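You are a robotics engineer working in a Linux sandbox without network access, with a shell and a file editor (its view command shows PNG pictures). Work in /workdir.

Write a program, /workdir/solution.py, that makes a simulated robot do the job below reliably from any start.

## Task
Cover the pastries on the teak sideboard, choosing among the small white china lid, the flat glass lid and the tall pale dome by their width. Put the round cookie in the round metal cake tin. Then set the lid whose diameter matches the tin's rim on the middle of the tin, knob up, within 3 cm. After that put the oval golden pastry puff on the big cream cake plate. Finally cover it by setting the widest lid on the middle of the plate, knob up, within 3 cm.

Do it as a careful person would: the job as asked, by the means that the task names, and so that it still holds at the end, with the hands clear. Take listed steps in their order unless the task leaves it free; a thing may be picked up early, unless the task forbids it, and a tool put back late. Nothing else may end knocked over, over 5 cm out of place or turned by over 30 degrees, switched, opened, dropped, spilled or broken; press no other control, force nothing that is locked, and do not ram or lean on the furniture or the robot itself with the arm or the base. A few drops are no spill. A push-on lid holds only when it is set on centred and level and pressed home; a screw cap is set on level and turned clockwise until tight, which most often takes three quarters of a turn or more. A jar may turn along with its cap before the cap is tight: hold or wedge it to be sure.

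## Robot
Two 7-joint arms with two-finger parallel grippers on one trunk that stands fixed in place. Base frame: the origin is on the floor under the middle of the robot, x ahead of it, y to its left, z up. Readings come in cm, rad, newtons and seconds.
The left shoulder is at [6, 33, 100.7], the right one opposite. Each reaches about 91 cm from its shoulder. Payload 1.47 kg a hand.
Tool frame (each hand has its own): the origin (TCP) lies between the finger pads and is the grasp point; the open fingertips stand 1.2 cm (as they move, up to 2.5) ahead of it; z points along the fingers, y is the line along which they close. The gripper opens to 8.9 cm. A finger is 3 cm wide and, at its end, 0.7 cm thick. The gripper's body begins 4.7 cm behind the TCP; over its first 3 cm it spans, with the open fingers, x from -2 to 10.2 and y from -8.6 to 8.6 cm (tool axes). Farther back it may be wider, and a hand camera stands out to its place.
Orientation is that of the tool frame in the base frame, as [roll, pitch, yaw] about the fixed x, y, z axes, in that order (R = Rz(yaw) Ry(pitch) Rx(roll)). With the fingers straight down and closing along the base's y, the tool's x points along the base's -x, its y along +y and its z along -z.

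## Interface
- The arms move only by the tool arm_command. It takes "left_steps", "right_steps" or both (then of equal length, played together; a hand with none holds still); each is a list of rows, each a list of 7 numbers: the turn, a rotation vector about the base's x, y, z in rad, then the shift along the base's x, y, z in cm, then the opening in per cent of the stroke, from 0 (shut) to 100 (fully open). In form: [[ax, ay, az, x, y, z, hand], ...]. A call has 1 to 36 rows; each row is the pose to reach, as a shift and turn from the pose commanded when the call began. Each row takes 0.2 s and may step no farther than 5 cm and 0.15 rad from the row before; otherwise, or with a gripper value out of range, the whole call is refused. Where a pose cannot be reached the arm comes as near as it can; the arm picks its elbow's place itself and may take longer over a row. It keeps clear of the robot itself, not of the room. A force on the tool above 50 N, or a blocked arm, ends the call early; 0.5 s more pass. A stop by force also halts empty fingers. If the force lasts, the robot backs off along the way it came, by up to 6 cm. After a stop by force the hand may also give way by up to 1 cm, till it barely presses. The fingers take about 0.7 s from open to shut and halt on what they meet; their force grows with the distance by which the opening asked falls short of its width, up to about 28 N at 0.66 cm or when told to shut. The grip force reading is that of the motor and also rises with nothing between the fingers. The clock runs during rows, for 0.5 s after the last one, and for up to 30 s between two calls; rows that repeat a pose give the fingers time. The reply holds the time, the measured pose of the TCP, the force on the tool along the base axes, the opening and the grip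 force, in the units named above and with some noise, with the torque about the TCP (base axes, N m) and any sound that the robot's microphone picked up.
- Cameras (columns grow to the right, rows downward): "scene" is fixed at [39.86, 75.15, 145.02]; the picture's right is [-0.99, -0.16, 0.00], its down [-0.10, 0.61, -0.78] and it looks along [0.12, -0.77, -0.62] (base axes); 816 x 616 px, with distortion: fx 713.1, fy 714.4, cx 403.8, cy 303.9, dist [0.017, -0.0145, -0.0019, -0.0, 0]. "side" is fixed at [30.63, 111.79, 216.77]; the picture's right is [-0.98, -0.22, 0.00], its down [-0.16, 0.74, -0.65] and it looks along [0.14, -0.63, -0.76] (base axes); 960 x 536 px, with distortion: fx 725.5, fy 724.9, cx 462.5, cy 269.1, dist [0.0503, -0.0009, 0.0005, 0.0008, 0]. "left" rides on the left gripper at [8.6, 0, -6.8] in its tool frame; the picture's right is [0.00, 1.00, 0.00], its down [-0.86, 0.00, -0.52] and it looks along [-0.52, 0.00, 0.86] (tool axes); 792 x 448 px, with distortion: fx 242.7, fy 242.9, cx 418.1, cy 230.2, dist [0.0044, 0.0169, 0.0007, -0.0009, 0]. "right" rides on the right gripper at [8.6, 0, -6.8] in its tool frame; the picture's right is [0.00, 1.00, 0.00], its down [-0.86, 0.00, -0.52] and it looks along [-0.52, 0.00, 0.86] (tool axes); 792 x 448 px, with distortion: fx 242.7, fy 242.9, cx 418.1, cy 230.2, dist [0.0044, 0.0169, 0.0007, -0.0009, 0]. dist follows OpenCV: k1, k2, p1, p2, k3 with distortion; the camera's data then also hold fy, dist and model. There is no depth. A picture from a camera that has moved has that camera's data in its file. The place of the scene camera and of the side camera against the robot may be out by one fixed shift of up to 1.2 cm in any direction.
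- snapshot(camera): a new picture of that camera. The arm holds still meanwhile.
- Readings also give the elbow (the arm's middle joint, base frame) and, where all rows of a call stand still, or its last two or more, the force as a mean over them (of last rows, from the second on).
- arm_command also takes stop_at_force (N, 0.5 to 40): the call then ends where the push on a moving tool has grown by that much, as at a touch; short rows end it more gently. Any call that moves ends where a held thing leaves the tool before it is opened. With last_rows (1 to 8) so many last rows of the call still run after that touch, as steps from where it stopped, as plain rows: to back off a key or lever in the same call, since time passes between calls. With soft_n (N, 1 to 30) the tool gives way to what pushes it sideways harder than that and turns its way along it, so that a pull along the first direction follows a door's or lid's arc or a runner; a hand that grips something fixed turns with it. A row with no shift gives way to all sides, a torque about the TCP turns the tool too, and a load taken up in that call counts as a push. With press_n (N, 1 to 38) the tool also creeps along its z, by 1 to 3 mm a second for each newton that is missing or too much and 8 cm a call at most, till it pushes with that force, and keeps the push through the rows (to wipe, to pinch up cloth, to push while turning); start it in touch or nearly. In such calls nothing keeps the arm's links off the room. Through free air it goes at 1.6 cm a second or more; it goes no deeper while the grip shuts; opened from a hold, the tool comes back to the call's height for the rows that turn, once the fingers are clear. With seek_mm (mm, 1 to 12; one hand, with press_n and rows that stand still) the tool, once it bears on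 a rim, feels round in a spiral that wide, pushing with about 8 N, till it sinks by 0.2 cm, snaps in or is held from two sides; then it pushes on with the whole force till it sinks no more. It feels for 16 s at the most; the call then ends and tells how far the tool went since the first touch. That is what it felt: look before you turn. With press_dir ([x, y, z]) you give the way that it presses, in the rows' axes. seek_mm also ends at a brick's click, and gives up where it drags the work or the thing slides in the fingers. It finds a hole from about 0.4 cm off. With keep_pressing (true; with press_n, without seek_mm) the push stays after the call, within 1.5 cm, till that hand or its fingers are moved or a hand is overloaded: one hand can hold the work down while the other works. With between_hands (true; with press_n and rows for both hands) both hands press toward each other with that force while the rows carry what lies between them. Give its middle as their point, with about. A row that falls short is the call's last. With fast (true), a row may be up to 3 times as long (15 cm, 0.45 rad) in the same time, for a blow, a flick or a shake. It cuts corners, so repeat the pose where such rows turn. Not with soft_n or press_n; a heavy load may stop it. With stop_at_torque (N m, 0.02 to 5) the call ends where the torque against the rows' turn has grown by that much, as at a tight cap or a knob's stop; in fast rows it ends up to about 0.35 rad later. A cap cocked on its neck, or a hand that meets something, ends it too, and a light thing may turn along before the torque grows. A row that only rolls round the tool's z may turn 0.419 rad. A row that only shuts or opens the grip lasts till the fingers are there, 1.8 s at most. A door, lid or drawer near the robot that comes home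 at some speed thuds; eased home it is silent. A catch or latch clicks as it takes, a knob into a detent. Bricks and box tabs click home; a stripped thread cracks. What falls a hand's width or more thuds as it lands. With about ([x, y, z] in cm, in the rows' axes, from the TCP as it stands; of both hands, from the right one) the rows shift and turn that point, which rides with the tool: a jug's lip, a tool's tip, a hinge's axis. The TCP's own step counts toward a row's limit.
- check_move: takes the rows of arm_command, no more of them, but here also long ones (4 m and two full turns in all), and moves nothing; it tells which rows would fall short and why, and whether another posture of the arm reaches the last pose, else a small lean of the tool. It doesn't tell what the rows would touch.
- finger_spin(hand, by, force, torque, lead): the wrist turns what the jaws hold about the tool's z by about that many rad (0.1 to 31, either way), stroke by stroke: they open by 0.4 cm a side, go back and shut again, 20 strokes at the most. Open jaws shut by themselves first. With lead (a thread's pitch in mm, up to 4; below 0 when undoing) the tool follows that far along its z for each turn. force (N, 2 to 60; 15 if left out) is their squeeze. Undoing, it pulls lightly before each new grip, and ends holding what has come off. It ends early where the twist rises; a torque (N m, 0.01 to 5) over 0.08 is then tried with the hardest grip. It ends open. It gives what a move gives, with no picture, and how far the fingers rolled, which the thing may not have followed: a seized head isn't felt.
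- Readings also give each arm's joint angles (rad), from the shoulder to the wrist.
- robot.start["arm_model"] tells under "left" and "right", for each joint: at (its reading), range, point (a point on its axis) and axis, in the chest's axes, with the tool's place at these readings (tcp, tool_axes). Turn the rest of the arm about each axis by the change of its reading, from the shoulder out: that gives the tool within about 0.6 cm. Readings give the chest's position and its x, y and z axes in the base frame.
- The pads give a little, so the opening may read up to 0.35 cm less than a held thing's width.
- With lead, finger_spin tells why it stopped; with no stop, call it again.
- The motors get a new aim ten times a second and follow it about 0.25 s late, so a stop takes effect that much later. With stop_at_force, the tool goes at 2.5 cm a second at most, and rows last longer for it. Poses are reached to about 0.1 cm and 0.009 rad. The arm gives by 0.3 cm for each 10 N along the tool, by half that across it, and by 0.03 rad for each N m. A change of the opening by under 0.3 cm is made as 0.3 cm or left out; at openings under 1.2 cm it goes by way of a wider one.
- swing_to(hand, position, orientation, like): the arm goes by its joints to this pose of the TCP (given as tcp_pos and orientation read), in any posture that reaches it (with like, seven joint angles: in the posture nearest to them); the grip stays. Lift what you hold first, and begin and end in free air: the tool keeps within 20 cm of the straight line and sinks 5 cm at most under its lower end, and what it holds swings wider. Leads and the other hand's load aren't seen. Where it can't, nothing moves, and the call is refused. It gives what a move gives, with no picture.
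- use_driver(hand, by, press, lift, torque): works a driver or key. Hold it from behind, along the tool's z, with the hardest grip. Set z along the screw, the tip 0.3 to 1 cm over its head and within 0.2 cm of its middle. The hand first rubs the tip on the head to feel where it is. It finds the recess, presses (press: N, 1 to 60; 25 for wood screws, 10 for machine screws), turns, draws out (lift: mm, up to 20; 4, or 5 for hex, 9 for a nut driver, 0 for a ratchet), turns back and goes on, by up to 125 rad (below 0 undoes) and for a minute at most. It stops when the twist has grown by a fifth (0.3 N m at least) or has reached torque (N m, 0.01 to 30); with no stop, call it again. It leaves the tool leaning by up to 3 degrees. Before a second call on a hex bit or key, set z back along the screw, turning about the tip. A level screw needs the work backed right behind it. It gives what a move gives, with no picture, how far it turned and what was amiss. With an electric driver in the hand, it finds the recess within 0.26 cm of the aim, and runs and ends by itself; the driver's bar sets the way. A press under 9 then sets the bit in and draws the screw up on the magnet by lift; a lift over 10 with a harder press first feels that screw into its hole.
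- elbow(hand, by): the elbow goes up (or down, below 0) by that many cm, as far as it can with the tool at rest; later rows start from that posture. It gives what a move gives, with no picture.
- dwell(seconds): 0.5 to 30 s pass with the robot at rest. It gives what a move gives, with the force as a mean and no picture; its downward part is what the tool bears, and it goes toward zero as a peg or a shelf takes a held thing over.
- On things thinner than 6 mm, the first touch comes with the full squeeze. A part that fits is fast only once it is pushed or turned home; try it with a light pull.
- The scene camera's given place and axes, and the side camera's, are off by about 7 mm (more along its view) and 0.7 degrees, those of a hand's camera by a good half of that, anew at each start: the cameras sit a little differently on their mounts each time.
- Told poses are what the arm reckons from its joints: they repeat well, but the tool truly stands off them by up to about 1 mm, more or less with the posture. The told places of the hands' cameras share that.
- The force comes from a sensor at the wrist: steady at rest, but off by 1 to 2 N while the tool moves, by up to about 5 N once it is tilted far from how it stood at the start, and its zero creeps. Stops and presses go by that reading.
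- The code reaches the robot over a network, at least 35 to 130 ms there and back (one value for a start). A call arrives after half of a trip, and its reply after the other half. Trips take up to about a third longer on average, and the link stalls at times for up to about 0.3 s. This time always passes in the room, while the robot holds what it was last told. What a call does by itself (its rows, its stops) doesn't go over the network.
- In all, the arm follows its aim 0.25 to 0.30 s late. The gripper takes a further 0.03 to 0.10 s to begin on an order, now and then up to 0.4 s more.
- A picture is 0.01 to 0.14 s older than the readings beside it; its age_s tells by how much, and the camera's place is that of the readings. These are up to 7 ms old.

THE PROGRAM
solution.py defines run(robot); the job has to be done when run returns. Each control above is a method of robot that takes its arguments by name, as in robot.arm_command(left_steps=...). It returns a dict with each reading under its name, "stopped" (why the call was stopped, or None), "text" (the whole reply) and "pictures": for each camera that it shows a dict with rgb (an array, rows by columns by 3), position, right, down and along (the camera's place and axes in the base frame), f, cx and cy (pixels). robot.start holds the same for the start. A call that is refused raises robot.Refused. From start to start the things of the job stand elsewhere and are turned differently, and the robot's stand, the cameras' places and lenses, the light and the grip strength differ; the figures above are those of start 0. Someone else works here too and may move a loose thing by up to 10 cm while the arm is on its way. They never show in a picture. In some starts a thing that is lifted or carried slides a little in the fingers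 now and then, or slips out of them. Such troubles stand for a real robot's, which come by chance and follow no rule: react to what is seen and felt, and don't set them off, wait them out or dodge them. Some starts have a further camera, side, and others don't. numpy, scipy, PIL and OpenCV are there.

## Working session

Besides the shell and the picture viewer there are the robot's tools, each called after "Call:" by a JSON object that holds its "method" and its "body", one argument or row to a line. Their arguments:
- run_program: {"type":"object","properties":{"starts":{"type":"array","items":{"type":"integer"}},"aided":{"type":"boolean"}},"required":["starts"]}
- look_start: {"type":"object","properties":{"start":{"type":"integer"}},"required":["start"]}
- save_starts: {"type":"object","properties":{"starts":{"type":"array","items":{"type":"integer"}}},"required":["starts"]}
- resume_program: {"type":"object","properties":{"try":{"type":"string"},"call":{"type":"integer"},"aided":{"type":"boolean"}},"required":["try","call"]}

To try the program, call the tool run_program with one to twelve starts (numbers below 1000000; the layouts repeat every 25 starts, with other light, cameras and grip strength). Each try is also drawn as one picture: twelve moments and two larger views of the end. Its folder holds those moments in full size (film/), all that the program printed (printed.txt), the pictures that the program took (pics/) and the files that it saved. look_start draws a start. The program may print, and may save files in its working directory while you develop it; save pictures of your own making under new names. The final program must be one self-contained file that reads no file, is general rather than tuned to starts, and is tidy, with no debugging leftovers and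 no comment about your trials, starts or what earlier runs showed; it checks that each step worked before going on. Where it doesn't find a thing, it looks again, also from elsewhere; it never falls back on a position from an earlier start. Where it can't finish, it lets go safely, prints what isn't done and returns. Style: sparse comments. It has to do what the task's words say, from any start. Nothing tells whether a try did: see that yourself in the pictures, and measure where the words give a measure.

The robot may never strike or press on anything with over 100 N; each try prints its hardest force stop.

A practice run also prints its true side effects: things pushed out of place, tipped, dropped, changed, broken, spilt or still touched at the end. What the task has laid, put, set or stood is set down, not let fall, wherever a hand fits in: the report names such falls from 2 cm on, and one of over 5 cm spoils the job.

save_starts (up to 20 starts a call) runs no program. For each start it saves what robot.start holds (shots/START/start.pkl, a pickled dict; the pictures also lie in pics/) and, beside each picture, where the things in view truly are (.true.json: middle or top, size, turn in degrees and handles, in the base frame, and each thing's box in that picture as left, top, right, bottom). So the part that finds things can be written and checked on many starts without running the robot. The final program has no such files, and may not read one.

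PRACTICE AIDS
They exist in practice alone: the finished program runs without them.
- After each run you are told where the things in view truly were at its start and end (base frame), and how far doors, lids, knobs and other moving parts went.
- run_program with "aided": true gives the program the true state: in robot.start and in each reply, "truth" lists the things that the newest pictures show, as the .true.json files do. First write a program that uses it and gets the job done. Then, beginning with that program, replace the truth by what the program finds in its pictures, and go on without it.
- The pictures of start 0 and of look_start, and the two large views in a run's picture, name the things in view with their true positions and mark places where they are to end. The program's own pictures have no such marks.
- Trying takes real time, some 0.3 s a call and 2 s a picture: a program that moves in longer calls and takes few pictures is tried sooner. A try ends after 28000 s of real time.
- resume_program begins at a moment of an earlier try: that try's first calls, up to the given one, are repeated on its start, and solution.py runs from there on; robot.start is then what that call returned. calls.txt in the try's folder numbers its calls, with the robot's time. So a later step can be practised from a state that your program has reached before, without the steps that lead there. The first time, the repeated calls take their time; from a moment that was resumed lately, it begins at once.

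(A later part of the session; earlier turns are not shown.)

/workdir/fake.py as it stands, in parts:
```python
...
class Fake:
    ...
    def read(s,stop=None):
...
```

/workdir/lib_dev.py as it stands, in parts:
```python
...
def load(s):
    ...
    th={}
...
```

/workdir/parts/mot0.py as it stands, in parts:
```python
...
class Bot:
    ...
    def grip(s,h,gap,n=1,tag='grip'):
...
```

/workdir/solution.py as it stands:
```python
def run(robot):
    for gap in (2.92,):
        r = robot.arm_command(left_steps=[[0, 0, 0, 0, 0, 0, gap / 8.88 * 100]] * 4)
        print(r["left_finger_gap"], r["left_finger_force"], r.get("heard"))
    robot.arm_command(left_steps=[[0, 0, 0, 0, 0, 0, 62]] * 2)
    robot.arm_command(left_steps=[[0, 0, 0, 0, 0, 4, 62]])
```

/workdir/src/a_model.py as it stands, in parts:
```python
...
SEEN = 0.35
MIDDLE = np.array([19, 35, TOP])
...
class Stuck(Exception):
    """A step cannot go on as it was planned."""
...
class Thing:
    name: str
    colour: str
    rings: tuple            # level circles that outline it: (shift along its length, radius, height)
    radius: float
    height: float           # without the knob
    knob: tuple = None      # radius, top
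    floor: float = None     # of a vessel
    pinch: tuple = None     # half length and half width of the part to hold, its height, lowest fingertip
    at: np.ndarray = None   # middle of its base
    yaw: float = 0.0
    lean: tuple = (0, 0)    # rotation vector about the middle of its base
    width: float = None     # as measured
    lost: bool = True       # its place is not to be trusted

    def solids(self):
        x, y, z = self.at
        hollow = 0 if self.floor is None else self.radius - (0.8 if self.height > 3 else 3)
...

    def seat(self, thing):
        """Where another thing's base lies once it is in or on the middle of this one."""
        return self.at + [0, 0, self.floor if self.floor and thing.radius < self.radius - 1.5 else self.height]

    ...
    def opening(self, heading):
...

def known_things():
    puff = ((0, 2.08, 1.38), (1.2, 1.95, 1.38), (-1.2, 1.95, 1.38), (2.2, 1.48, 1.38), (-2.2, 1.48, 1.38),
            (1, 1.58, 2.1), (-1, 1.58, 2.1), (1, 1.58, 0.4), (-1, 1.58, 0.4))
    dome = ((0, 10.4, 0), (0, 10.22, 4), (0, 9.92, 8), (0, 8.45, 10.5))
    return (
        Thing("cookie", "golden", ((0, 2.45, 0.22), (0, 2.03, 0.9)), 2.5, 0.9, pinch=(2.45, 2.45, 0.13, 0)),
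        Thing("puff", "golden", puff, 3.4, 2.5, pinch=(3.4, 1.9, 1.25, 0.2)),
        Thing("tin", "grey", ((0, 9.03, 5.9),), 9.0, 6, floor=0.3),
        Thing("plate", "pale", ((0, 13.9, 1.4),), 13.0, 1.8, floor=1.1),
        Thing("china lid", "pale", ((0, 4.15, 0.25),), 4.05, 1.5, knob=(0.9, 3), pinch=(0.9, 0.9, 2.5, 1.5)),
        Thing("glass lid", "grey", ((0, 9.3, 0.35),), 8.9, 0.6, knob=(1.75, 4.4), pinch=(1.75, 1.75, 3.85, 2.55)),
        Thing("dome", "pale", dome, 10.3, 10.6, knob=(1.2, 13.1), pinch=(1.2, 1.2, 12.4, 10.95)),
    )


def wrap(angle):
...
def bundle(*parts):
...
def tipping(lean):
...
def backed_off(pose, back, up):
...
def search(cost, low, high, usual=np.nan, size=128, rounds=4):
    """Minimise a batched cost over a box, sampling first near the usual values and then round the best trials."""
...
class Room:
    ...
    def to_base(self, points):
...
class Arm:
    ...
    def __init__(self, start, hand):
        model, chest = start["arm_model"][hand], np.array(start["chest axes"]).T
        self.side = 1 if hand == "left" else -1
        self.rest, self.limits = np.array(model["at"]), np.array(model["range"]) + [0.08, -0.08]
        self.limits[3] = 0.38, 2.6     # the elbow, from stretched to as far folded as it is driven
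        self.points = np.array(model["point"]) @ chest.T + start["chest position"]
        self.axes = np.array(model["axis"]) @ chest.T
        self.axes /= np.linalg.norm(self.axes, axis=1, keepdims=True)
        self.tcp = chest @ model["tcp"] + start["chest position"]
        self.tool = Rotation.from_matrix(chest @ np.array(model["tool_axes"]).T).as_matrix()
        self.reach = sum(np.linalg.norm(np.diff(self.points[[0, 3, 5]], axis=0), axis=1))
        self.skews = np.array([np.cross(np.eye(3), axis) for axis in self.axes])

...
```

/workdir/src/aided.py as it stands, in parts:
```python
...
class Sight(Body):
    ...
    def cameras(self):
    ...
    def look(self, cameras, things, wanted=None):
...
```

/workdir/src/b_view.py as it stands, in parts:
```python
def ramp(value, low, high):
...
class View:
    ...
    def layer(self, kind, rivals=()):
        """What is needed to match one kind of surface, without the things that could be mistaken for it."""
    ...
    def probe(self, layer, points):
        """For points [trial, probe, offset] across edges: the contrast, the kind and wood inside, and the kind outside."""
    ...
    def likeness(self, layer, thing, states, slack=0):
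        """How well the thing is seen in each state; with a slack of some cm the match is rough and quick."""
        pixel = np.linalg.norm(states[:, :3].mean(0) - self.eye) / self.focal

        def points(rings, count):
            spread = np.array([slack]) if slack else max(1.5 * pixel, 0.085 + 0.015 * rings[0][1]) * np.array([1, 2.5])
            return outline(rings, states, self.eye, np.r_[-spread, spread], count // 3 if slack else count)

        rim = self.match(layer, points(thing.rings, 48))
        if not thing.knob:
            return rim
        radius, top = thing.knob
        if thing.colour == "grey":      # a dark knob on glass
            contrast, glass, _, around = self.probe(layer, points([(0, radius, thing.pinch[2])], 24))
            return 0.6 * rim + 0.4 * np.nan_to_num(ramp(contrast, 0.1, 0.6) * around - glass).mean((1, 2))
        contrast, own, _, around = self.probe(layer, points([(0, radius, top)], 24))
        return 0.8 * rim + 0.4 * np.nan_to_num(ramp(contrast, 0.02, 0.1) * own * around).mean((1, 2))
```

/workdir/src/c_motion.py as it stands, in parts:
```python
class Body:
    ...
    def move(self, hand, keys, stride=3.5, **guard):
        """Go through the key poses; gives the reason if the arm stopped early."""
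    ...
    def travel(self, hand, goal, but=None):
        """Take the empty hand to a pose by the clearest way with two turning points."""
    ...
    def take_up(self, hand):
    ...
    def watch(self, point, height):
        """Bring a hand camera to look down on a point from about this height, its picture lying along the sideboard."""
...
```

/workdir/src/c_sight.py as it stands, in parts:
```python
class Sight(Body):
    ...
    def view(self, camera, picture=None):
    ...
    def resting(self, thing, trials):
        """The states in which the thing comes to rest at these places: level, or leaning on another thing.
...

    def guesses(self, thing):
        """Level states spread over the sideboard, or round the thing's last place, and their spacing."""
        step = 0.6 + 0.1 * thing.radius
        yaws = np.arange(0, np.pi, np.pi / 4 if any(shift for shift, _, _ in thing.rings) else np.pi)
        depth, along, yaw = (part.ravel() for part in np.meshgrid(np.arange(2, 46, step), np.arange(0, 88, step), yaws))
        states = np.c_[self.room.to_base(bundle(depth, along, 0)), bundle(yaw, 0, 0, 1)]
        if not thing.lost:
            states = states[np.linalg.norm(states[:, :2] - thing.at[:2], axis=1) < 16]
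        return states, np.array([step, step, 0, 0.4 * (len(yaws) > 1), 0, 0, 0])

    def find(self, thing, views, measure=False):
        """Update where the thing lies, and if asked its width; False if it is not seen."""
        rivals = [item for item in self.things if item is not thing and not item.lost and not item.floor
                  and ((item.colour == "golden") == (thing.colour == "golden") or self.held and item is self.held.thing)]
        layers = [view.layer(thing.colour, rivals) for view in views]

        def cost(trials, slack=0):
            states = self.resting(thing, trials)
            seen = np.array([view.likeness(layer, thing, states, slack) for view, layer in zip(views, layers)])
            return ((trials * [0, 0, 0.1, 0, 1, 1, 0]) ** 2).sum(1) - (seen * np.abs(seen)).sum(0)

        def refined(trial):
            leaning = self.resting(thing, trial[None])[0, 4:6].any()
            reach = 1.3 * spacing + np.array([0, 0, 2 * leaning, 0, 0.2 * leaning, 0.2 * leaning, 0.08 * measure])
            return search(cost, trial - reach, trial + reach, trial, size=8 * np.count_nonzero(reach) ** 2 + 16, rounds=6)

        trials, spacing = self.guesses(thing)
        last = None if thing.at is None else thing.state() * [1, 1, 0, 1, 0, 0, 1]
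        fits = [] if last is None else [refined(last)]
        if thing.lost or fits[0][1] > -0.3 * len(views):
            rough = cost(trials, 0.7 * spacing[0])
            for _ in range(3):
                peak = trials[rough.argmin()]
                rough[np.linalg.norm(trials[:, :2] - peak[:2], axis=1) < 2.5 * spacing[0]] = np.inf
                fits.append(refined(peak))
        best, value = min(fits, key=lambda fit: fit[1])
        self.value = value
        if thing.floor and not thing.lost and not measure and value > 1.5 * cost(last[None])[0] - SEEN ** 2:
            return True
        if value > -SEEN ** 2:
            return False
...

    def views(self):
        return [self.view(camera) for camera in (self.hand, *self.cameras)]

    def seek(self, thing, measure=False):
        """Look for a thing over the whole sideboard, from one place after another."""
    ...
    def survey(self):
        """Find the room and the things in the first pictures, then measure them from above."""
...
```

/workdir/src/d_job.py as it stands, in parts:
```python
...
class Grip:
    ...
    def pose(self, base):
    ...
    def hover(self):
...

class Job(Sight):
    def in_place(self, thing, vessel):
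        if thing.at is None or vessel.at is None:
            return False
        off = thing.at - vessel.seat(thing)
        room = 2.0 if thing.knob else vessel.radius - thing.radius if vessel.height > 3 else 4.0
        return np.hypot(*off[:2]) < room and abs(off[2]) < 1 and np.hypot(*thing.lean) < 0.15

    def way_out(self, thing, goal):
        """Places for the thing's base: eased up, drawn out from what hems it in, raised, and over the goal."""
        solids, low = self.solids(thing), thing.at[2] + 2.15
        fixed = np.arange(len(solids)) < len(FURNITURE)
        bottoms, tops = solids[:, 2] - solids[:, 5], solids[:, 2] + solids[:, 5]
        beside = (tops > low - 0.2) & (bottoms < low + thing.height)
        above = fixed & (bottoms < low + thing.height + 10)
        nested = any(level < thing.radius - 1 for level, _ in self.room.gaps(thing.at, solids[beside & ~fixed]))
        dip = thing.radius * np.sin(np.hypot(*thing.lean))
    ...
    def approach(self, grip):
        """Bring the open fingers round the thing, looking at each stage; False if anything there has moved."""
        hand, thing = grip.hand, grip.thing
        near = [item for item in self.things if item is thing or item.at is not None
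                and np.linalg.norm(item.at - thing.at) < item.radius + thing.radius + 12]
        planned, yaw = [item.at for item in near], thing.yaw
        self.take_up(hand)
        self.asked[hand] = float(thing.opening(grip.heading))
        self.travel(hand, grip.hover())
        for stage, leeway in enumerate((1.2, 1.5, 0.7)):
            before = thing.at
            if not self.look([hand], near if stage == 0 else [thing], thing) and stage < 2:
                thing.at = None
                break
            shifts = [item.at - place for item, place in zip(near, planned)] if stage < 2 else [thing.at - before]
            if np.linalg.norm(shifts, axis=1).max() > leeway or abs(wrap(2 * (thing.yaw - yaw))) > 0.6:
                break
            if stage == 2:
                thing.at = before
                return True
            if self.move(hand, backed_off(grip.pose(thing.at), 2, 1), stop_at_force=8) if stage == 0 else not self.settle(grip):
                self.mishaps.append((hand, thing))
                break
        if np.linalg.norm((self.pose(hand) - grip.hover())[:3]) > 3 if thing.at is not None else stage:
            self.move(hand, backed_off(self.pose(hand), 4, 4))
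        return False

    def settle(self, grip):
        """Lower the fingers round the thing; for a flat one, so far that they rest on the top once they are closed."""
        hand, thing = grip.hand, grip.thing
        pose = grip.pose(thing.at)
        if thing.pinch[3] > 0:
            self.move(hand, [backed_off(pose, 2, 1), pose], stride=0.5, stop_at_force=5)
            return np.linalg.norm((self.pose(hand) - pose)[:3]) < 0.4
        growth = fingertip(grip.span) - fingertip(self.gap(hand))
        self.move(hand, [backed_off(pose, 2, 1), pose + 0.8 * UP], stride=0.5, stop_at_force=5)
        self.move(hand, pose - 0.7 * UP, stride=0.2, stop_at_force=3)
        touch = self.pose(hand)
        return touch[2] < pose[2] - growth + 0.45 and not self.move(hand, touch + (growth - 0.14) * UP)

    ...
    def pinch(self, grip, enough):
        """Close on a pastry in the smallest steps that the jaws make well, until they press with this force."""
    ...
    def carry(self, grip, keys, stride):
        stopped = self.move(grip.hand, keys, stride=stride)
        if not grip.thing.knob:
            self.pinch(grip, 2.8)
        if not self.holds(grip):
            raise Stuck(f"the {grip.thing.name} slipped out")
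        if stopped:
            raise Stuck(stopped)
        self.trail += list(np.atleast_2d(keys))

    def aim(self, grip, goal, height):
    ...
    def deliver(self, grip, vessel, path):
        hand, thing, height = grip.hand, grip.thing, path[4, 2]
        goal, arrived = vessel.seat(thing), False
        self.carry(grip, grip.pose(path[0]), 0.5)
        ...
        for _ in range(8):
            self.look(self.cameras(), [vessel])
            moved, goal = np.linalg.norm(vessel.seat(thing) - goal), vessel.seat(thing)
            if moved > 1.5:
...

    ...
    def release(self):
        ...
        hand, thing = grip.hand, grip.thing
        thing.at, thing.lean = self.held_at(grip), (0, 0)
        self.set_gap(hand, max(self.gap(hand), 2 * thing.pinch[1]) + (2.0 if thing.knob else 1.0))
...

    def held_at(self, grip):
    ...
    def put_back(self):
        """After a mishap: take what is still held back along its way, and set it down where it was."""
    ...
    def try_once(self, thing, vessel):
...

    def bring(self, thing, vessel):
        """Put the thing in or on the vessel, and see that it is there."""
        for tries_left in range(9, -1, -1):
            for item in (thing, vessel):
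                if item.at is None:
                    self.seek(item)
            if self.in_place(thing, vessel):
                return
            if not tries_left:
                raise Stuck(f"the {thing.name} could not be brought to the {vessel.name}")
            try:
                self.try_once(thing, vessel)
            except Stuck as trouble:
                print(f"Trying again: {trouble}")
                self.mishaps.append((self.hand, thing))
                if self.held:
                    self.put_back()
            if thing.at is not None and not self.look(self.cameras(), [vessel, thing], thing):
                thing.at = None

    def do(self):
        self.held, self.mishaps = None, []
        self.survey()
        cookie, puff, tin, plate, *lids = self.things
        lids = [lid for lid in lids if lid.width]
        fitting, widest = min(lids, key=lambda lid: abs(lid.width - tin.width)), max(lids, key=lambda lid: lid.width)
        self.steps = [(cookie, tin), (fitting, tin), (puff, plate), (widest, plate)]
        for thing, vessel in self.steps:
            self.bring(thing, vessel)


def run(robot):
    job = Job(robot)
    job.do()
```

```bash
cd /workdir; python - <<'E'
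s=open('src/b_view.py').read()
a=s.index('        radius, top = thing.knob')
s=s[:a]+'''        contrast, own, _, around = self.probe(layer, points([(0, thing.knob[0], thing.pinch[2])], 24))
        if thing.colour == "grey":      # the knob on the glass is dark; the others show only faintly
            return 0.6 * rim + 0.4 * np.nan_to_num(ramp(contrast, 0.1, 0.6) * around - own).mean((1, 2))
        return 0.85 * rim + 0.4 * np.nan_to_num(ramp(contrast, 0.02, 0.1) * own * around).mean((1, 2))
'''
open('src/b_view.py','w').write(s)

s=open('src/c_sight.py').read()
a=s.index('    def guesses'); b=s.index('    def views(self)')
s=s[:a]+'''    def guesses(self, thing):
        """Trials spread over the sideboard, or round the thing's last place."""
        yaws = np.arange(4 if thing.oval else 1) * np.pi / 4
        depth, along, yaw = (part.ravel() for part in np.meshgrid(np.arange(2, 46), np.arange(88), yaws))
        trials = np.c_[self.room.to_base(bundle(depth, along, 0)), bundle(yaw, 0, 0, 1)]
        return trials if thing.lost else trials[np.linalg.norm(trials[:, :2] - thing.at[:2], axis=1) < 16]

    def fit(self, thing, views, measure=False):
        """The state in which the thing is seen best, how well, and how well it is seen at its last place."""
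        rivals = [item for item in self.things if item is not thing and not item.lost and not item.floor
                  and ((item.colour == "golden") == (thing.colour == "golden") or self.held and item is self.held.thing)]
        layers = [view.layer(thing.colour, rivals) for view in views]

        def cost(trials, slack=0):
            states = self.resting(thing, trials)
            seen = np.array([view.likeness(layer, thing, states, slack) for view, layer in zip(views, layers)])
            return ((trials * [0, 0, 0.1, 0, 1, 1, 0]) ** 2).sum(1) - (seen * np.abs(seen)).sum(0)

        def refined(trial):
            leaning = self.resting(thing, trial[None])[0, 4:6].any()
            reach = np.array([1.5, 1.5, 2 * leaning, 0.5 * thing.oval, 0.2 * leaning, 0.2 * leaning, 0.08 * measure])
            return search(cost, trial - reach, trial + reach, trial, size=8 * np.count_nonzero(reach) ** 2 + 16, rounds=6)

        fits, before = [], 0
        if thing.at is not None:
            last = thing.state() * [1, 1, 0, 1, 0, 0, 1]
            fits, before = [refined(last)], cost(last[None])[0]
        if thing.lost or fits[0][1] > -0.3 * len(views):
            trials = self.guesses(thing)
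            rough = cost(trials, 0.45 + 0.05 * thing.radius) if len(trials) else []
            for _ in range(min(4, len(trials))):
                peak = trials[rough.argmin()]
                rough[np.linalg.norm(trials[:, :2] - peak[:2], axis=1) < 2.5] = np.inf
                fits.append(refined(peak))
        best, value = min(fits, key=lambda fit: fit[1])
        return self.resting(thing, best[None])[0], *np.sqrt(np.maximum(0, [-value, -before]))

    def find(self, thing, views, measure=False):
        """Update where the thing lies, and if asked its width; False if it is not seen."""
        state, clearness, _ = self.fit(thing, views, measure)
        if clearness > SEEN:
            thing.settle(state)
            if measure:
                thing.width = 2 * thing.rings[0][1] * state[6]
        return clearness > SEEN

    def check(self, thing, views):
        """Update the place of a thing that may be half hidden, but only if it is clearly seen elsewhere."""
        state, clearness, before = self.fit(thing, views)
        if clearness > max(SEEN + 0.1, before + 0.2):
            thing.settle(state)

'''+s[b:]
open('src/c_sight.py','w').write(s)

s=open('src/a_model.py').read()
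s=s.replace('''    def seat(self, thing):''','''    def settle(self, state):
        self.at, self.yaw, self.lean, self.lost = state[:3], state[3], tuple(state[4:6]), False

    def seat(self, thing):''')
s=s.replace("    at: np.ndarray = None ","    oval: bool = False\n    at: np.ndarray = None ").replace("pinch=(3.4, 1.9, 1.25, 0.2))","pinch=(3.4, 1.9, 1.25, 0.2), oval=True)")
open('src/a_model.py','w').write(s)

s=open('src/d_job.py').read()
s=s.replace('''        if thing.at is None or vessel.at is None:
            return False
''','''        if thing.lost or vessel.lost:
            return False
''')
a=s.index('        near = [item for item in self.things if item is thing'); b=s.index('    def settle(self, grip)')
s=s[:a]+'''        near = [item for item in self.things if item is not thing and not item.lost and not self.covered(item)
                and np.linalg.norm(item.at - thing.at) < item.radius + thing.radius + 12]
        planned, place, yaw = [item.at for item in near], thing.at, thing.yaw
        self.take_up(hand)
        self.asked[hand] = float(thing.opening(grip.heading))
        self.travel(hand, grip.hover())
        views = [self.view(hand)]
        thing.lost = not self.find(thing, views)
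        for item in near:
            self.check(item, views)

        def undisturbed(leeway):
            return (not thing.lost and np.linalg.norm(thing.at - place) < leeway
                    and abs(wrap(2 * (thing.yaw - yaw))) < 0.6 * (1 if thing.oval else np.inf))

        if not undisturbed(1.2) or any(item.at is not before for item, before in zip(near, planned)):
            return False
        clear = not self.move(hand, backed_off(grip.pose(thing.at), 2, 1), stop_at_force=8)
        thing.lost = not self.find(thing, [self.view(hand)])
        if clear and undisturbed(1.5):
            place, clear = thing.at, self.settle(grip)
            self.check(thing, [self.view(hand)])
            if clear and undisturbed(0.7):
                thing.at = place
                return True
        if not clear:
            self.mishaps.append((hand, thing))
        self.move(hand, backed_off(self.pose(hand), 4, 4))
        return False

'''+s[b:]
s=s.replace('''    def way_out(self''','''    def covered(self, item):
        """Whether a lid lies over this vessel or pastry."""
        return not item.knob and any(lid.knob and not lid.lost and lid.at[2] > item.at[2] - 0.5
                                     and np.linalg.norm((lid.at - item.at)[:2]) < lid.radius - 2 for lid in self.things)

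    def way_out(self''')
s=s.replace('''            raise Stuck(stopped)
        self.trail +=''','''            raise Stuck(stopped)
        grip.thing.at = self.held_at(grip)
        self.trail +=''')
s=s.replace("self.look(self.cameras(), [vessel])","self.check(vessel, self.views())")
s=s.replace("thing.at, thing.lean = self.held_at(grip), (0, 0)","thing.at, thing.lean, thing.lost = self.held_at(grip), (0, 0), True")
s=s.replace('''        thing.at, thing.lean, thing.lost = self''','''        thing.yaw += self.pose(hand)[5] - grip.heading
        thing.at, thing.lean, thing.lost = self''')
a=s.index('    def bring(self')
s=s[:a]+'''    def bring(self, thing, vessel):
        """Put the thing in or on the vessel, and see that it is there."""
        for tries_left in range(11, -1, -1):
            for item in (vessel, thing):
                if item.lost and not self.seek(item):
                    raise Stuck(f"the {item.name} is nowhere to be seen")
            if self.in_place(thing, vessel):
                return
            if not tries_left:
                raise Stuck(f"the {thing.name} could not be brought to the {vessel.name}")
            try:
                self.try_once(thing, vessel)
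            except Stuck as trouble:
                print(f"Trying again: {trouble}")
                self.mishaps.append((self.hand, thing))
                if self.held:
                    self.put_back()
            views = self.views()
            thing.lost = not self.find(thing, views)
            if not self.covered(vessel):
                self.check(vessel, views)

    def do(self):
        self.survey()
        cookie, puff, tin, plate, *lids = self.things
        lids = [lid for lid in lids if lid.width]
        if len(lids) < 2 or not tin.width:
            raise Stuck("the tin and the lids could not be measured")
        fitting, widest = min(lids, key=lambda lid: abs(lid.width - tin.width)), max(lids, key=lambda lid: lid.width)
        if fitting is widest or abs(fitting.width - tin.width) > 2:
            raise Stuck("no lid of the tin's width is to be seen")
        steps = [(cookie, tin), (fitting, tin), (puff, plate), (widest, plate)]
        for thing, vessel in steps:
            self.bring(thing, vessel)
            self.undone.pop(0)
        self.undone = ["the last check of both lids"]
        self.watch(self.room.to_base(MIDDLE), 38)
        views = self.views()
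        for lid, vessel in steps[1::2]:
            lid.lost = not self.find(lid, views)
            self.bring(lid, vessel)


def run(robot):
    job = Job(robot)
    try:
        job.do()
    except (Stuck, robot.Refused) as trouble:
        if job.held:
            job.put_back()
        print(f"Stopped: {trouble}. Not done: {'; '.join(job.undone)}.")
'''
s=s.replace('''class Job(Sight):
''','''class Job(Sight):
    def __init__(self, robot):
        super().__init__(robot)
        self.mishaps, self.trail = [], []
        self.undone = ["cookie into the tin", "matching lid on the tin", "puff onto the plate", "widest lid on the plate"]

''')
open('src/d_job.py','w').write(s)
import pickle
st=pickle.load(open('shots/0/start.pkl','rb'))
open('src/dev.py','w').write('''

# ---- development only ----
import pickle, time, builtins
np.set_printoptions(precision=2, suppress=True, linewidth=200)
ARM_MODEL = '''+repr(st['arm_model'])+'''
TRUE = {"cookie": "cashew cookie", "puff": "curry puff", "tin": "round cake tin", "plate": "cake plate", "glass lid": "glass pot lid", "dome": "cake dome", "china lid": "china mug lid"}
TRUTH, LOG = {}, []
def print(*a):
    builtins.print(*a, file=open("trace.txt", "a"))
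    if str(a[0])[:4] in ("Tryi", "Stop", "DRAW", "SEEK"): builtins.print(*a)
class Spy:
    def __init__(self, robot):
        self.robot, self.start, self.Refused, self.n = robot, dict(robot.start), robot.Refused, 0
        if "arm_model" not in self.start:
            self.start.update(arm_model=ARM_MODEL, pictures={})
            for c in ("scene", "left", "right"): self.start["pictures"][c] = self.snapshot(camera=c)["pictures"][c]
        if NO_SIDE: self.start["pictures"] = {c: p for c, p in self.start["pictures"].items() if c != "side"}
        self.note(robot.start)
    def note(self, reply):
        for t in reply.get("truth") or []: TRUTH[t["name"]] = t
        return reply
    def snapshot(self, **k):
        self.n += 1
        return self.note(self.robot.snapshot(**k))
    def arm_command(self, **k):
        self.n += 1
        return self.robot.arm_command(**k)
def wrap_(cls, name):
    def deco(f):
        old = getattr(cls, name)
        setattr(cls, name, lambda self, *a, **k: f(old, self, *a, **k))
    return deco
@wrap_(Body, "send")
def _(old, self, hand, rows, **g):
    stopped = old(self, hand, rows, **g); r, p = self.reading, self.pose(hand)
    print(f"#{self.robot.n} {r['time']:.1f} {hand[0]} n{len(rows)} {p[:3]} {np.degrees(p[3:]).round()} F{r[hand + '_force']} gap {r[hand + '_finger_gap']} {r[hand + '_finger_force']}N {(stopped or '')[8:110]} {r.get('heard') or ''}")
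    return stopped
@wrap_(Sight, "view")
def _(old, self, camera, picture=None):
    start = picture is not None
    picture = picture or self.robot.snapshot(camera=camera)["pictures"][camera]
    LOG.append(dict(cam=camera, n=self.robot.n, start=start, pic={k: v for k, v in picture.items() if k != "rgb"}, held=self.held and self.held.thing.name, truth=dict(TRUTH), errors=dict(self.errors), room=self.room and (*self.room.corner[:2], self.room.heading),
                    known={t.name: (t.at is not None and t.state(), t.lost) for t in self.things}, reading={k: v for k, v in self.reading.items() if k not in ("pictures", "truth", "arm_model")}))
    pickle.dump(LOG, open("views.pkl", "wb"))
    return old(self, camera, picture)
@wrap_(Sight, "fit")
def _(old, self, thing, views, measure=False):
    t0 = time.process_time(); s, c, b = old(self, thing, views, measure); t = TRUTH.get(TRUE[thing.name])
    print(f"   FIT {thing.name} v{len(views)} #{self.robot.n} {c:.2f} (was {b:.2f}) {s[:3]} yaw {np.degrees(s[3]):.0f} lean {np.degrees(s[4:6]).round()} moved {thing.at is not None and np.linalg.norm(s[:3] - thing.at):.1f}",
          f"err {np.linalg.norm((s[:3] + tipping(s[4:6]) @ [0, 0, t['size'][2] / 2]) - t['centre']):.1f} tilt {t['tilt']}" if t else "", f"cpu {time.process_time() - t0:.1f}")
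    return s, c, b
@wrap_(Sight, "seek")
def _(old, self, thing, measure=False):
    print("SEEK", thing.name); return old(self, thing, measure)
@wrap_(Job, "draw_out")
def _(old, self, thing):
    print("DRAW", thing.name, thing.at); return old(self, thing)
@wrap_(Sight, "survey")
def _(old, self):
    old(self); print("ROOM", self.room.corner, np.degrees(self.room.heading).round(1), self.errors, self.trust, [t.width and round(t.width, 1) for t in self.things])
_run = run
def run(robot):
    _run(Spy(robot))
NO_SIDE = False
''')
E
cat > build.sh <<'E'
#!/bin/bash
cd /workdir/src; cat a_model.py b_view.py c_motion.py c_sight.py d_job.py > ../solution.py
for p in "$@"; do cat $p.py >> ../solution.py; done
cd ..; python -m py_compile solution.py && wc -l solution.py
E
chmod +x build.sh; ./build.sh dev aided_tail; python -m pyflakes solution.py 2>/dev/null | head; sed -n '/def approach/,/def settle/p' src/d_job.py
```

```text
1163 solution.py
    def approach(self, grip):
        """Bring the open fingers round the thing, looking at each stage; False if anything there has moved."""
        hand, thing = grip.hand, grip.thing
        near = [item for item in self.things if item is not thing and not item.lost and not self.covered(item)
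                and np.linalg.norm(item.at - thing.at) < item.radius + thing.radius + 12]
        planned, place, yaw = [item.at for item in near], thing.at, thing.yaw
        self.take_up(hand)
        self.asked[hand] = float(thing.opening(grip.heading))
        self.travel(hand, grip.hover())
        views = [self.view(hand)]
        thing.lost = not self.find(thing, views)
        for item in near:
            self.check(item, views)

        def undisturbed(leeway):
            return (not thing.lost and np.linalg.norm(thing.at - place) < leeway
                    and abs(wrap(2 * (thing.yaw - yaw))) < 0.6 * (1 if thing.oval else np.inf))

        if not undisturbed(1.2) or any(item.at is not before for item, before in zip(near, planned)):
            return False
        clear = not self.move(hand, backed_off(grip.pose(thing.at), 2, 1), stop_at_force=8)
        thing.lost = not self.find(thing, [self.view(hand)])
        if clear and undisturbed(1.5):
            place, clear = thing.at, self.settle(grip)
            self.check(thing, [self.view(hand)])
            if clear and undisturbed(0.7):
                thing.at = place
                return True
        if not clear:
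            self.mishaps.append((hand, thing))
        self.move(hand, backed_off(self.pose(hand), 4, 4))
        return False

    def settle(self, grip):
```

```bash
cd /workdir; ls; cat build.sh; wc -l src/*; cat src/a_model.py
```

```text
__pycache__
ba.pkl
ba1.py
ba2.py
build.sh
carve.py
chk.py
cls.py
data.py
dbg.py
ev1.pkl
ev1.py
ev2.py
ev3.py
fake.py
fin.py
fin2.py
fq.sh
kn.py
lib_dev.py
lm.py
lm2.py
m.png
m2.png
mont.py
moved.py
ortho.py
ortho2.py
ov.py
parts
pics
r1.txt
r2.txt
replay.py
runs
shots
solution.py
src
start0
v
wb.py
#!/bin/bash
cd /workdir/src; cat a_model.py b_view.py c_motion.py c_sight.py d_job.py > ../solution.py
for p in "$@"; do cat $p.py >> ../solution.py; done
cd ..; python -m py_compile solution.py && wc -l solution.py
  290 src/a_model.py
   71 src/aided.py
   16 src/aided_tail.py
  112 src/b_view.py
  143 src/c_motion.py
  177 src/c_sight.py
  360 src/d_job.py
   65 src/dev.py
   11 src/exp1.py
   42 src/exp2.py
   28 src/exp3.py
 1315 total
"""Cookie into the tin, the matching lid on the tin, puff onto the plate, the widest lid over it.

Lengths are in cm, in the base frame. A pose is [x, y, z, roll, tilt, heading]: heading is where the
camera's side of the hand faces, tilt swings the fingers from straight down toward that heading.
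"""
from dataclasses import dataclass

import cv2
import numpy as np
from scipy.spatial.transform import Rotation

HANDS = ("left", "right")
STROKE = 8.88
TOP = 83.0
UP = np.array([0.0, 0, 1, 0, 0, 0])
HOPELESS = 150.0
SEEN = 0.35
MIDDLE = np.array([19, 35, TOP])
HOMES = {"left": np.array([27.0, 35, 113]), "right": np.array([27.0, -35, 113])}

# What the arms keep out of, as spans of depth behind the sideboard's front edge, of distance left of
# the oven's side, and of height.
FURNITURE = np.array([
    [37.2, 55, -60, 150, 86, 230],     # blind
    [1, 41, -55, 0, 83, 120],          # oven
    [-2, 3, -55, 6.7, 109, 119],       # its handle and the towel that hangs over it
    [-5, 2.5, -55, 2.7, 103, 119],
    [0.5, 33.5, -55, 2.2, 111, 120.5],
    [12, 33, 77, 90, 83, 95],          # drinking glasses
    [26, 33, 69.5, 77, 83, 95],
    [0, 45, 88, 150, 83, 145],         # covered appliance
])

# Edges to be matched in pictures: both ends, and the way out of the surface that ends there. Those of the
# room are given as above; those of a finger in the tool's axes, from the middle of its pad's tip.
LANDMARKS = {
    "wood": [[1.5, 2, 83, 1.5, 40, 83, -1, 0, 0], [1.5, 45, 83, 1.5, 84, 83, -1, 0, 0],     # front edge
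             [3.7, -60, 0, 3.3, 120, 0, -3, 0, 0], [4, -0.5, 83, 20, -0.5, 83, 0, -1, 0]],  # foot, foot of the oven
    "black": [[37.5, 0, 97, 37.3, 0, 110, 1, 0, 0]],                                        # back of the oven
    "pink": [[6, 0.3, 112.7, 31, 0.3, 112.3, 0, 0, -1]],                                    # towel
    "blue": [[12.4, 90.2, 83.2, 4.1, 95.1, 83.2, -0.6, -0.8, 0], [13.5, 90, 85, 15.2, 90, 103, 1, 0, 0]],  # cover
}
FINGER = [[-1.28, -0.04, -3.14, -1.28, -0.04, -0.54, 0, -1, 0], [-0.88, 0.04, -0.04, 1.22, 0.04, -0.04, 0, -1, 0],
          [1.42, 0.15, -0.02, 1.42, 0.55, -0.02, 0, 0, 1], [1.62, 0.7, -0.54, 1.62, 0.7, -1.74, 0, 1, 0]]


class Stuck(Exception):
    """A step cannot go on as it was planned."""


@dataclass(eq=False)
class Thing:
    name: str
    colour: str
    rings: tuple            # level circles that outline it: (shift along its length, radius, height)
    radius: float
    height: float           # without the knob
    knob: tuple = None      # radius, top
    floor: float = None     # of a vessel
    pinch: tuple = None     # half length and half width of the part to hold, its height, lowest fingertip
    oval: bool = False
    at: np.ndarray = None   # middle of its base
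    yaw: float = 0.0
    lean: tuple = (0, 0)    # rotation vector about the middle of its base
    width: float = None     # as measured
    lost: bool = True       # its place is not to be trusted

    def solids(self):
        x, y, z = self.at
        hollow = 0 if self.floor is None else self.radius - (0.8 if self.height > 3 else 3)
        parts = [[x, y, z + self.height / 2, 0, 0, self.height / 2, self.radius, hollow]]
        if self.knob:
            parts.append([x, y, z + self.knob[1] / 2, 0, 0, self.knob[1] / 2, self.knob[0], 0])
        return parts

    def state(self):
        return np.array([*self.at, self.yaw, *self.lean, 1])

    def settle(self, state):
        self.at, self.yaw, self.lean, self.lost = state[:3], state[3], tuple(state[4:6]), False

    def seat(self, thing):
        """Where another thing's base lies once it is in or on the middle of this one."""
        return self.at + [0, 0, self.floor if self.floor and thing.radius < self.radius - 1.5 else self.height]

    def span(self, heading):
        """Width between fingers that close across this heading."""
        skew = heading - self.yaw
        return 2 * np.hypot(self.pinch[0] * np.sin(skew), self.pinch[1] * np.cos(skew))

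    def opening(self, heading):
        return np.minimum(self.span(heading) + (2.4 if self.knob else 1.6), STROKE)


def known_things():
    puff = ((0, 2.08, 1.38), (1.2, 1.95, 1.38), (-1.2, 1.95, 1.38), (2.2, 1.48, 1.38), (-2.2, 1.48, 1.38),
            (1, 1.58, 2.1), (-1, 1.58, 2.1), (1, 1.58, 0.4), (-1, 1.58, 0.4))
    dome = ((0, 10.4, 0), (0, 10.22, 4), (0, 9.92, 8), (0, 8.45, 10.5))
    return (
        Thing("cookie", "golden", ((0, 2.45, 0.22), (0, 2.03, 0.9)), 2.5, 0.9, pinch=(2.45, 2.45, 0.13, 0)),
        Thing("puff", "golden", puff, 3.4, 2.5, pinch=(3.4, 1.9, 1.25, 0.2), oval=True),
        Thing("tin", "grey", ((0, 9.03, 5.9),), 9.0, 6, floor=0.3),
        Thing("plate", "pale", ((0, 13.9, 1.4),), 13.0, 1.8, floor=1.1),
        Thing("china lid", "pale", ((0, 4.15, 0.25),), 4.05, 1.5, knob=(0.9, 3), pinch=(0.9, 0.9, 2.5, 1.5)),
        Thing("glass lid", "grey", ((0, 9.3, 0.35),), 8.9, 0.6, knob=(1.75, 4.4), pinch=(1.75, 1.75, 3.85, 2.55)),
        Thing("dome", "pale", dome, 10.3, 10.6, knob=(1.2, 13.1), pinch=(1.2, 1.2, 12.4, 10.95)),
    )


def wrap(angle):
    return (angle + np.pi) % (2 * np.pi) - np.pi


def bundle(*parts):
    return np.stack(np.broadcast_arrays(*parts), -1).astype(float)


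def tool_axes(pose):
    (cr, ct, ch), (sr, st, sh) = (np.moveaxis(f(pose[..., 3:]), -1, 0) for f in (np.cos, np.sin))
    x, y, z = bundle(ct * ch, ct * sh, st), bundle(sh, -ch, 0), bundle(st * ch, st * sh, -ct)
    cr, sr = cr[..., None], sr[..., None]
    return np.stack([x, cr * y + sr * z, cr * z - sr * y], -1)


def fingertip(gap):
    """How far the fingertips stand ahead of the TCP."""
    return np.sqrt(5.5 ** 2 - (gap / 2 - 0.89) ** 2) - 3


def grip_pose(thing, base, roll, tilt, heading, span):
    """Pose that holds a thing, `span` wide, with its base at `base`, in the middle of the slanted pads."""
    pose = bundle(0, 0, 0, roll, tilt, heading)
    x, y, z = np.moveaxis(tool_axes(pose), -1, 0)
    level, lowest = thing.pinch[2:]
    depth, slope = level - lowest, np.tan(np.abs(tilt) + 1e-6)
    from_corner = (np.minimum(depth / slope, 3 / np.cos(tilt) - depth * slope) - depth * slope) / 2
    ahead = np.sign(tilt) * (1.5 * np.cos(tilt) - from_corner)
    rise = 1.5 * np.abs(x[..., 2]) + (span / 2 + 0.7) * np.abs(y[..., 2]) - depth
    tips, across = bundle(ahead * np.cos(heading), ahead * np.sin(heading), rise), bundle(np.sin(heading), -np.cos(heading), 0)
    tips -= across * ((tips * y).sum(-1) / (across * y).sum(-1))[..., None]
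    pose[..., :3] = base + [0, 0, level] + tips - z * fingertip(np.asarray(span))[..., None]
    return pose


def tipping(lean):
    lean = np.asarray(lean, float)
    return Rotation.from_rotvec(bundle(lean[..., 0], lean[..., 1], 0)).as_matrix()


def tipped(pose, about, lean):
    turn = tipping(lean)
    x, y, _ = np.moveaxis(turn @ tool_axes(pose), -1, 0)
    tilt, heading = np.arcsin(x[..., 2]), pose[..., 5] + wrap(np.arctan2(x[..., 1], x[..., 0]) - pose[..., 5])
    roll = np.arcsin(np.clip(-y[..., 2] / np.cos(tilt), -1, 1))
    return np.concatenate([about + (pose[..., :3] - about) @ turn.T, bundle(roll, tilt, heading)], -1)


def backed_off(pose, back, up):
    return pose + up * UP - back * np.concatenate([tool_axes(pose)[..., 2], 0 * pose[..., :3]], -1)


def between(keys, stride, turn):
    """Evenly spaced poses from each key pose [..., key, pose] to the next, without the first."""
    legs = []
    for a, b in zip(np.moveaxis(keys, -2, 0), np.moveaxis(keys, -2, 0)[1:]):
        shift, swing = np.linalg.norm((b - a)[..., :3], axis=-1), np.linalg.norm((b - a)[..., 3:], axis=-1)
        count = max(1, int(np.ceil(max(shift.max() / stride, swing.max() / turn))))
        legs += [a + (b - a) * step / count for step in range(1, count + 1)]
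    return np.stack(legs, -2)


def search(cost, low, high, usual=np.nan, size=128, rounds=4):
    """Minimise a batched cost over a box, sampling first near the usual values and then round the best trials."""
    rng = np.random.default_rng(0)
    low, high = np.array(low, float), np.array(high, float)
    trials = rng.uniform(low, high, (2 * size, len(low)))
    trials += np.nan_to_num(usual - trials) * np.linspace(1, 0, 2 * size)[:, None] ** 0.5
    for shrink in 7 * 1.7 ** np.arange(rounds):
        costs = cost(trials)
        best = trials[np.argsort(costs)[:size // 8]]
        noise = rng.normal(size=(size, len(low))) * (high - low) / shrink * (rng.random((size, len(low))) < 0.6)
        parents = (len(best) * rng.random(size) ** 2).astype(int)
        trials = np.r_[best[:4], np.clip(best[parents] + noise, low, high)]
    return best[0], costs.min()


class Room:
    """The sideboard's frame. Solids are [x, y, z, half depth, half length, half height, radius, hollow]."""

    def __init__(self, x, y, heading):
        self.corner, self.heading = np.array([x, y, 0.0]), heading
        self.turn = Rotation.from_euler("z", heading).as_matrix()
        middle, half = (FURNITURE[:, 1::2] + FURNITURE[:, ::2]) / 2, (FURNITURE[:, 1::2] - FURNITURE[:, ::2]) / 2
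        self.furniture = np.c_[self.to_base(middle), half, np.zeros((len(half), 2))]

    def to_base(self, points):
        return np.asarray(points, float) @ self.turn.T + self.corner

    def from_base(self, points):
        return (points - self.corner) @ self.turn

    def gaps(self, points, solids):
        """Level and upright distances of the points from each solid in turn."""
        u, v, w = np.moveaxis(self.from_base(points), -1, 0).astype(np.float32, order="C")
        for x, y, z, depth, length, height, radius, hollow in np.c_[self.from_base(solids[:, :3]), solids[:, 3:]].tolist():
            if radius:
                away = np.sqrt((u - x) ** 2 + (v - y) ** 2)
                level = np.maximum(away - radius, hollow - away) if hollow else away - radius
            else:
                level = outside(np.abs(u - x) - depth, np.abs(v - y) - length)
            yield level, np.abs(w - z) - height


def outside(a, b):
    return np.sqrt(np.maximum(a, 0) ** 2 + np.maximum(b, 0) ** 2) + np.minimum(np.maximum(a, b), 0)


class Arm:
    """Kinematics of one arm, for batches of joint angles, and its bulk as spheres."""

    def __init__(self, start, hand):
        model, chest = start["arm_model"][hand], np.array(start["chest axes"]).T
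        self.side = 1 if hand == "left" else -1
        self.rest, self.limits = np.array(model["at"]), np.array(model["range"]) + [0.08, -0.08]
        self.limits[3] = 0.38, 2.6     # the elbow, from stretched to as far folded as it is driven
        self.points = np.array(model["point"]) @ chest.T + start["chest position"]
        self.axes = np.array(model["axis"]) @ chest.T
        self.axes /= np.linalg.norm(self.axes, axis=1, keepdims=True)
        self.tcp = chest @ model["tcp"] + start["chest position"]
        self.tool = Rotation.from_matrix(chest @ np.array(model["tool_axes"]).T).as_matrix()
        self.reach = sum(np.linalg.norm(np.diff(self.points[[0, 3, 5]], axis=0), axis=1))
        self.skews = np.array([np.cross(np.eye(3), axis) for axis in self.axes])

    def forward(self, joints):
        """TCP, tool axes, and a point and the axis of each joint."""
        angle = (joints - self.rest)[..., None, None]
        turns = np.eye(3) + np.sin(angle) * self.skews + (1 - np.cos(angle)) * (self.skews @ self.skews)
        for j in range(1, 7):
            turns[:, j] = turns[:, j - 1] @ turns[:, j]
        links = np.einsum("njab,jb->nja", turns, np.diff(np.r_[self.points, [self.tcp]], axis=0))
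        ends = self.points[0] + np.cumsum(links, 1)
        return ends[:, 6], turns[:, 6] @ self.tool, ends - links, np.einsum("njab,jb->nja", turns, self.axes)

    def follow(self, joints, poses):
        """Track paths [path, step, pose] by least joint motion, as the arm does; gives frames and misses."""
        joints = np.tile(joints, (len(poses), 1))
        frame, frames, misses = self.forward(joints), [], []
        for place, aim in zip(poses[..., :3].swapaxes(0, 1), tool_axes(poses).swapaxes(0, 1)):
            for tries in range(5):
                twist = aim @ frame[1].swapaxes(1, 2)
                error = np.c_[place - frame[0], 12.5 * (twist - twist.swapaxes(1, 2))[:, [2, 0, 1], [1, 2, 0]]]
                miss = np.linalg.norm(error, axis=1)
                busy = (miss > 0.05) & (miss < (np.inf if tries < 2 else 3))
                if tries == 4 or not busy.any():
                    break
                tcp, _, points, axes = (part[busy] for part in frame)
                jacobian = np.concatenate([np.cross(axes, tcp[:, None] - points), 25 * axes], 2)
                normal = jacobian.swapaxes(1, 2) @ jacobian + (0.5 + 3 * miss[busy, None, None]) * np.eye(6)
                change = (jacobian @ np.linalg.solve(normal, error[busy, :, None]))[..., 0]
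                change /= np.maximum(1, np.abs(change).max(1, keepdims=True) / 0.4)
                joints[busy] = np.clip(joints[busy] + change, *self.limits.T)
                for part, new in zip(frame, self.forward(joints[busy])):
                    part[busy] = new
            frames.append([part.copy() for part in frame])
            misses.append(miss)
        return [np.stack(part, 1) for part in zip(*frames)], np.stack(misses, 1)

    def spheres(self, frame, gap):
        """Middles [..., sphere, xyz] and radii of spheres that cover the fingers, hand and links."""
        tcp, tool, points, axes = frame
        half, tip = np.asarray(gap, float) / 2, fingertip(gap)
        hand = [(x, side * y, z, r) for side in (-1, 1) for x, y, z, r in (
            (0.85, half + 0.3, tip - 0.65, 0.65), (-0.85, half + 0.3, tip - 0.65, 0.65),
            (0.6, half + 0.5, tip - 2.3, 0.9), (-0.6, half + 0.5, tip - 2.3, 0.9), (0, half + 0.9, tip - 4, 1.4),
            (0, half + 2.5, tip - 6.1, 1.7), (0, half / 2 + 3, tip / 2 - 7.5, 1.6), (0, 3, -7.8, 2.6),
            (0, 2, -10.5, 3.7), (-4.6, 1.2, -10.5, 1.9))]
        hand += [(8.9, 0, -7.5, 2), (6, 0, -9.3, 1.2), (-3.6, 0, -13, 2.8)]
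        hand += [(0, 0, -back, 4.3) for back in (14, 18, 22, 26)]
        local = np.stack([bundle(x, y, z + 0 * half) for x, y, z, _ in hand], -2)
        elbow, fore, wrist = points[..., 3, :], points[..., 4, :], points[..., 5, :]
        along = axes[..., 4, :] * np.sign(((elbow - fore) * axes[..., 4, :]).sum(-1, keepdims=True))
        bulge = 7 * self.side * axes[..., 5, :]
        links = [(wrist + share * bulge, 4.7) for share in (-0.4, 0.3, 1)]
        links += [(fore + back * along + share * bulge, 4.7) for back, share in
                  ((5, 0.95), (10, 0.6), (14, 0.25), (18, 0), (23, 0), (28, 0))]
        links += [(elbow + shift * axes[..., 3, :], 6) for shift in (-6, 0, 6)]
        links += [(points[..., 0, :] * (1 - share) + points[..., 2, :] * share, 6) for share in (0, 0.35, 0.7)]
        middles = np.concatenate([tcp[..., None, :] + local @ tool.swapaxes(-1, -2),
                                  np.stack([middle for middle, _ in links], -2)], -2)
        return middles, np.array([part[-1] for part in hand + links])
```

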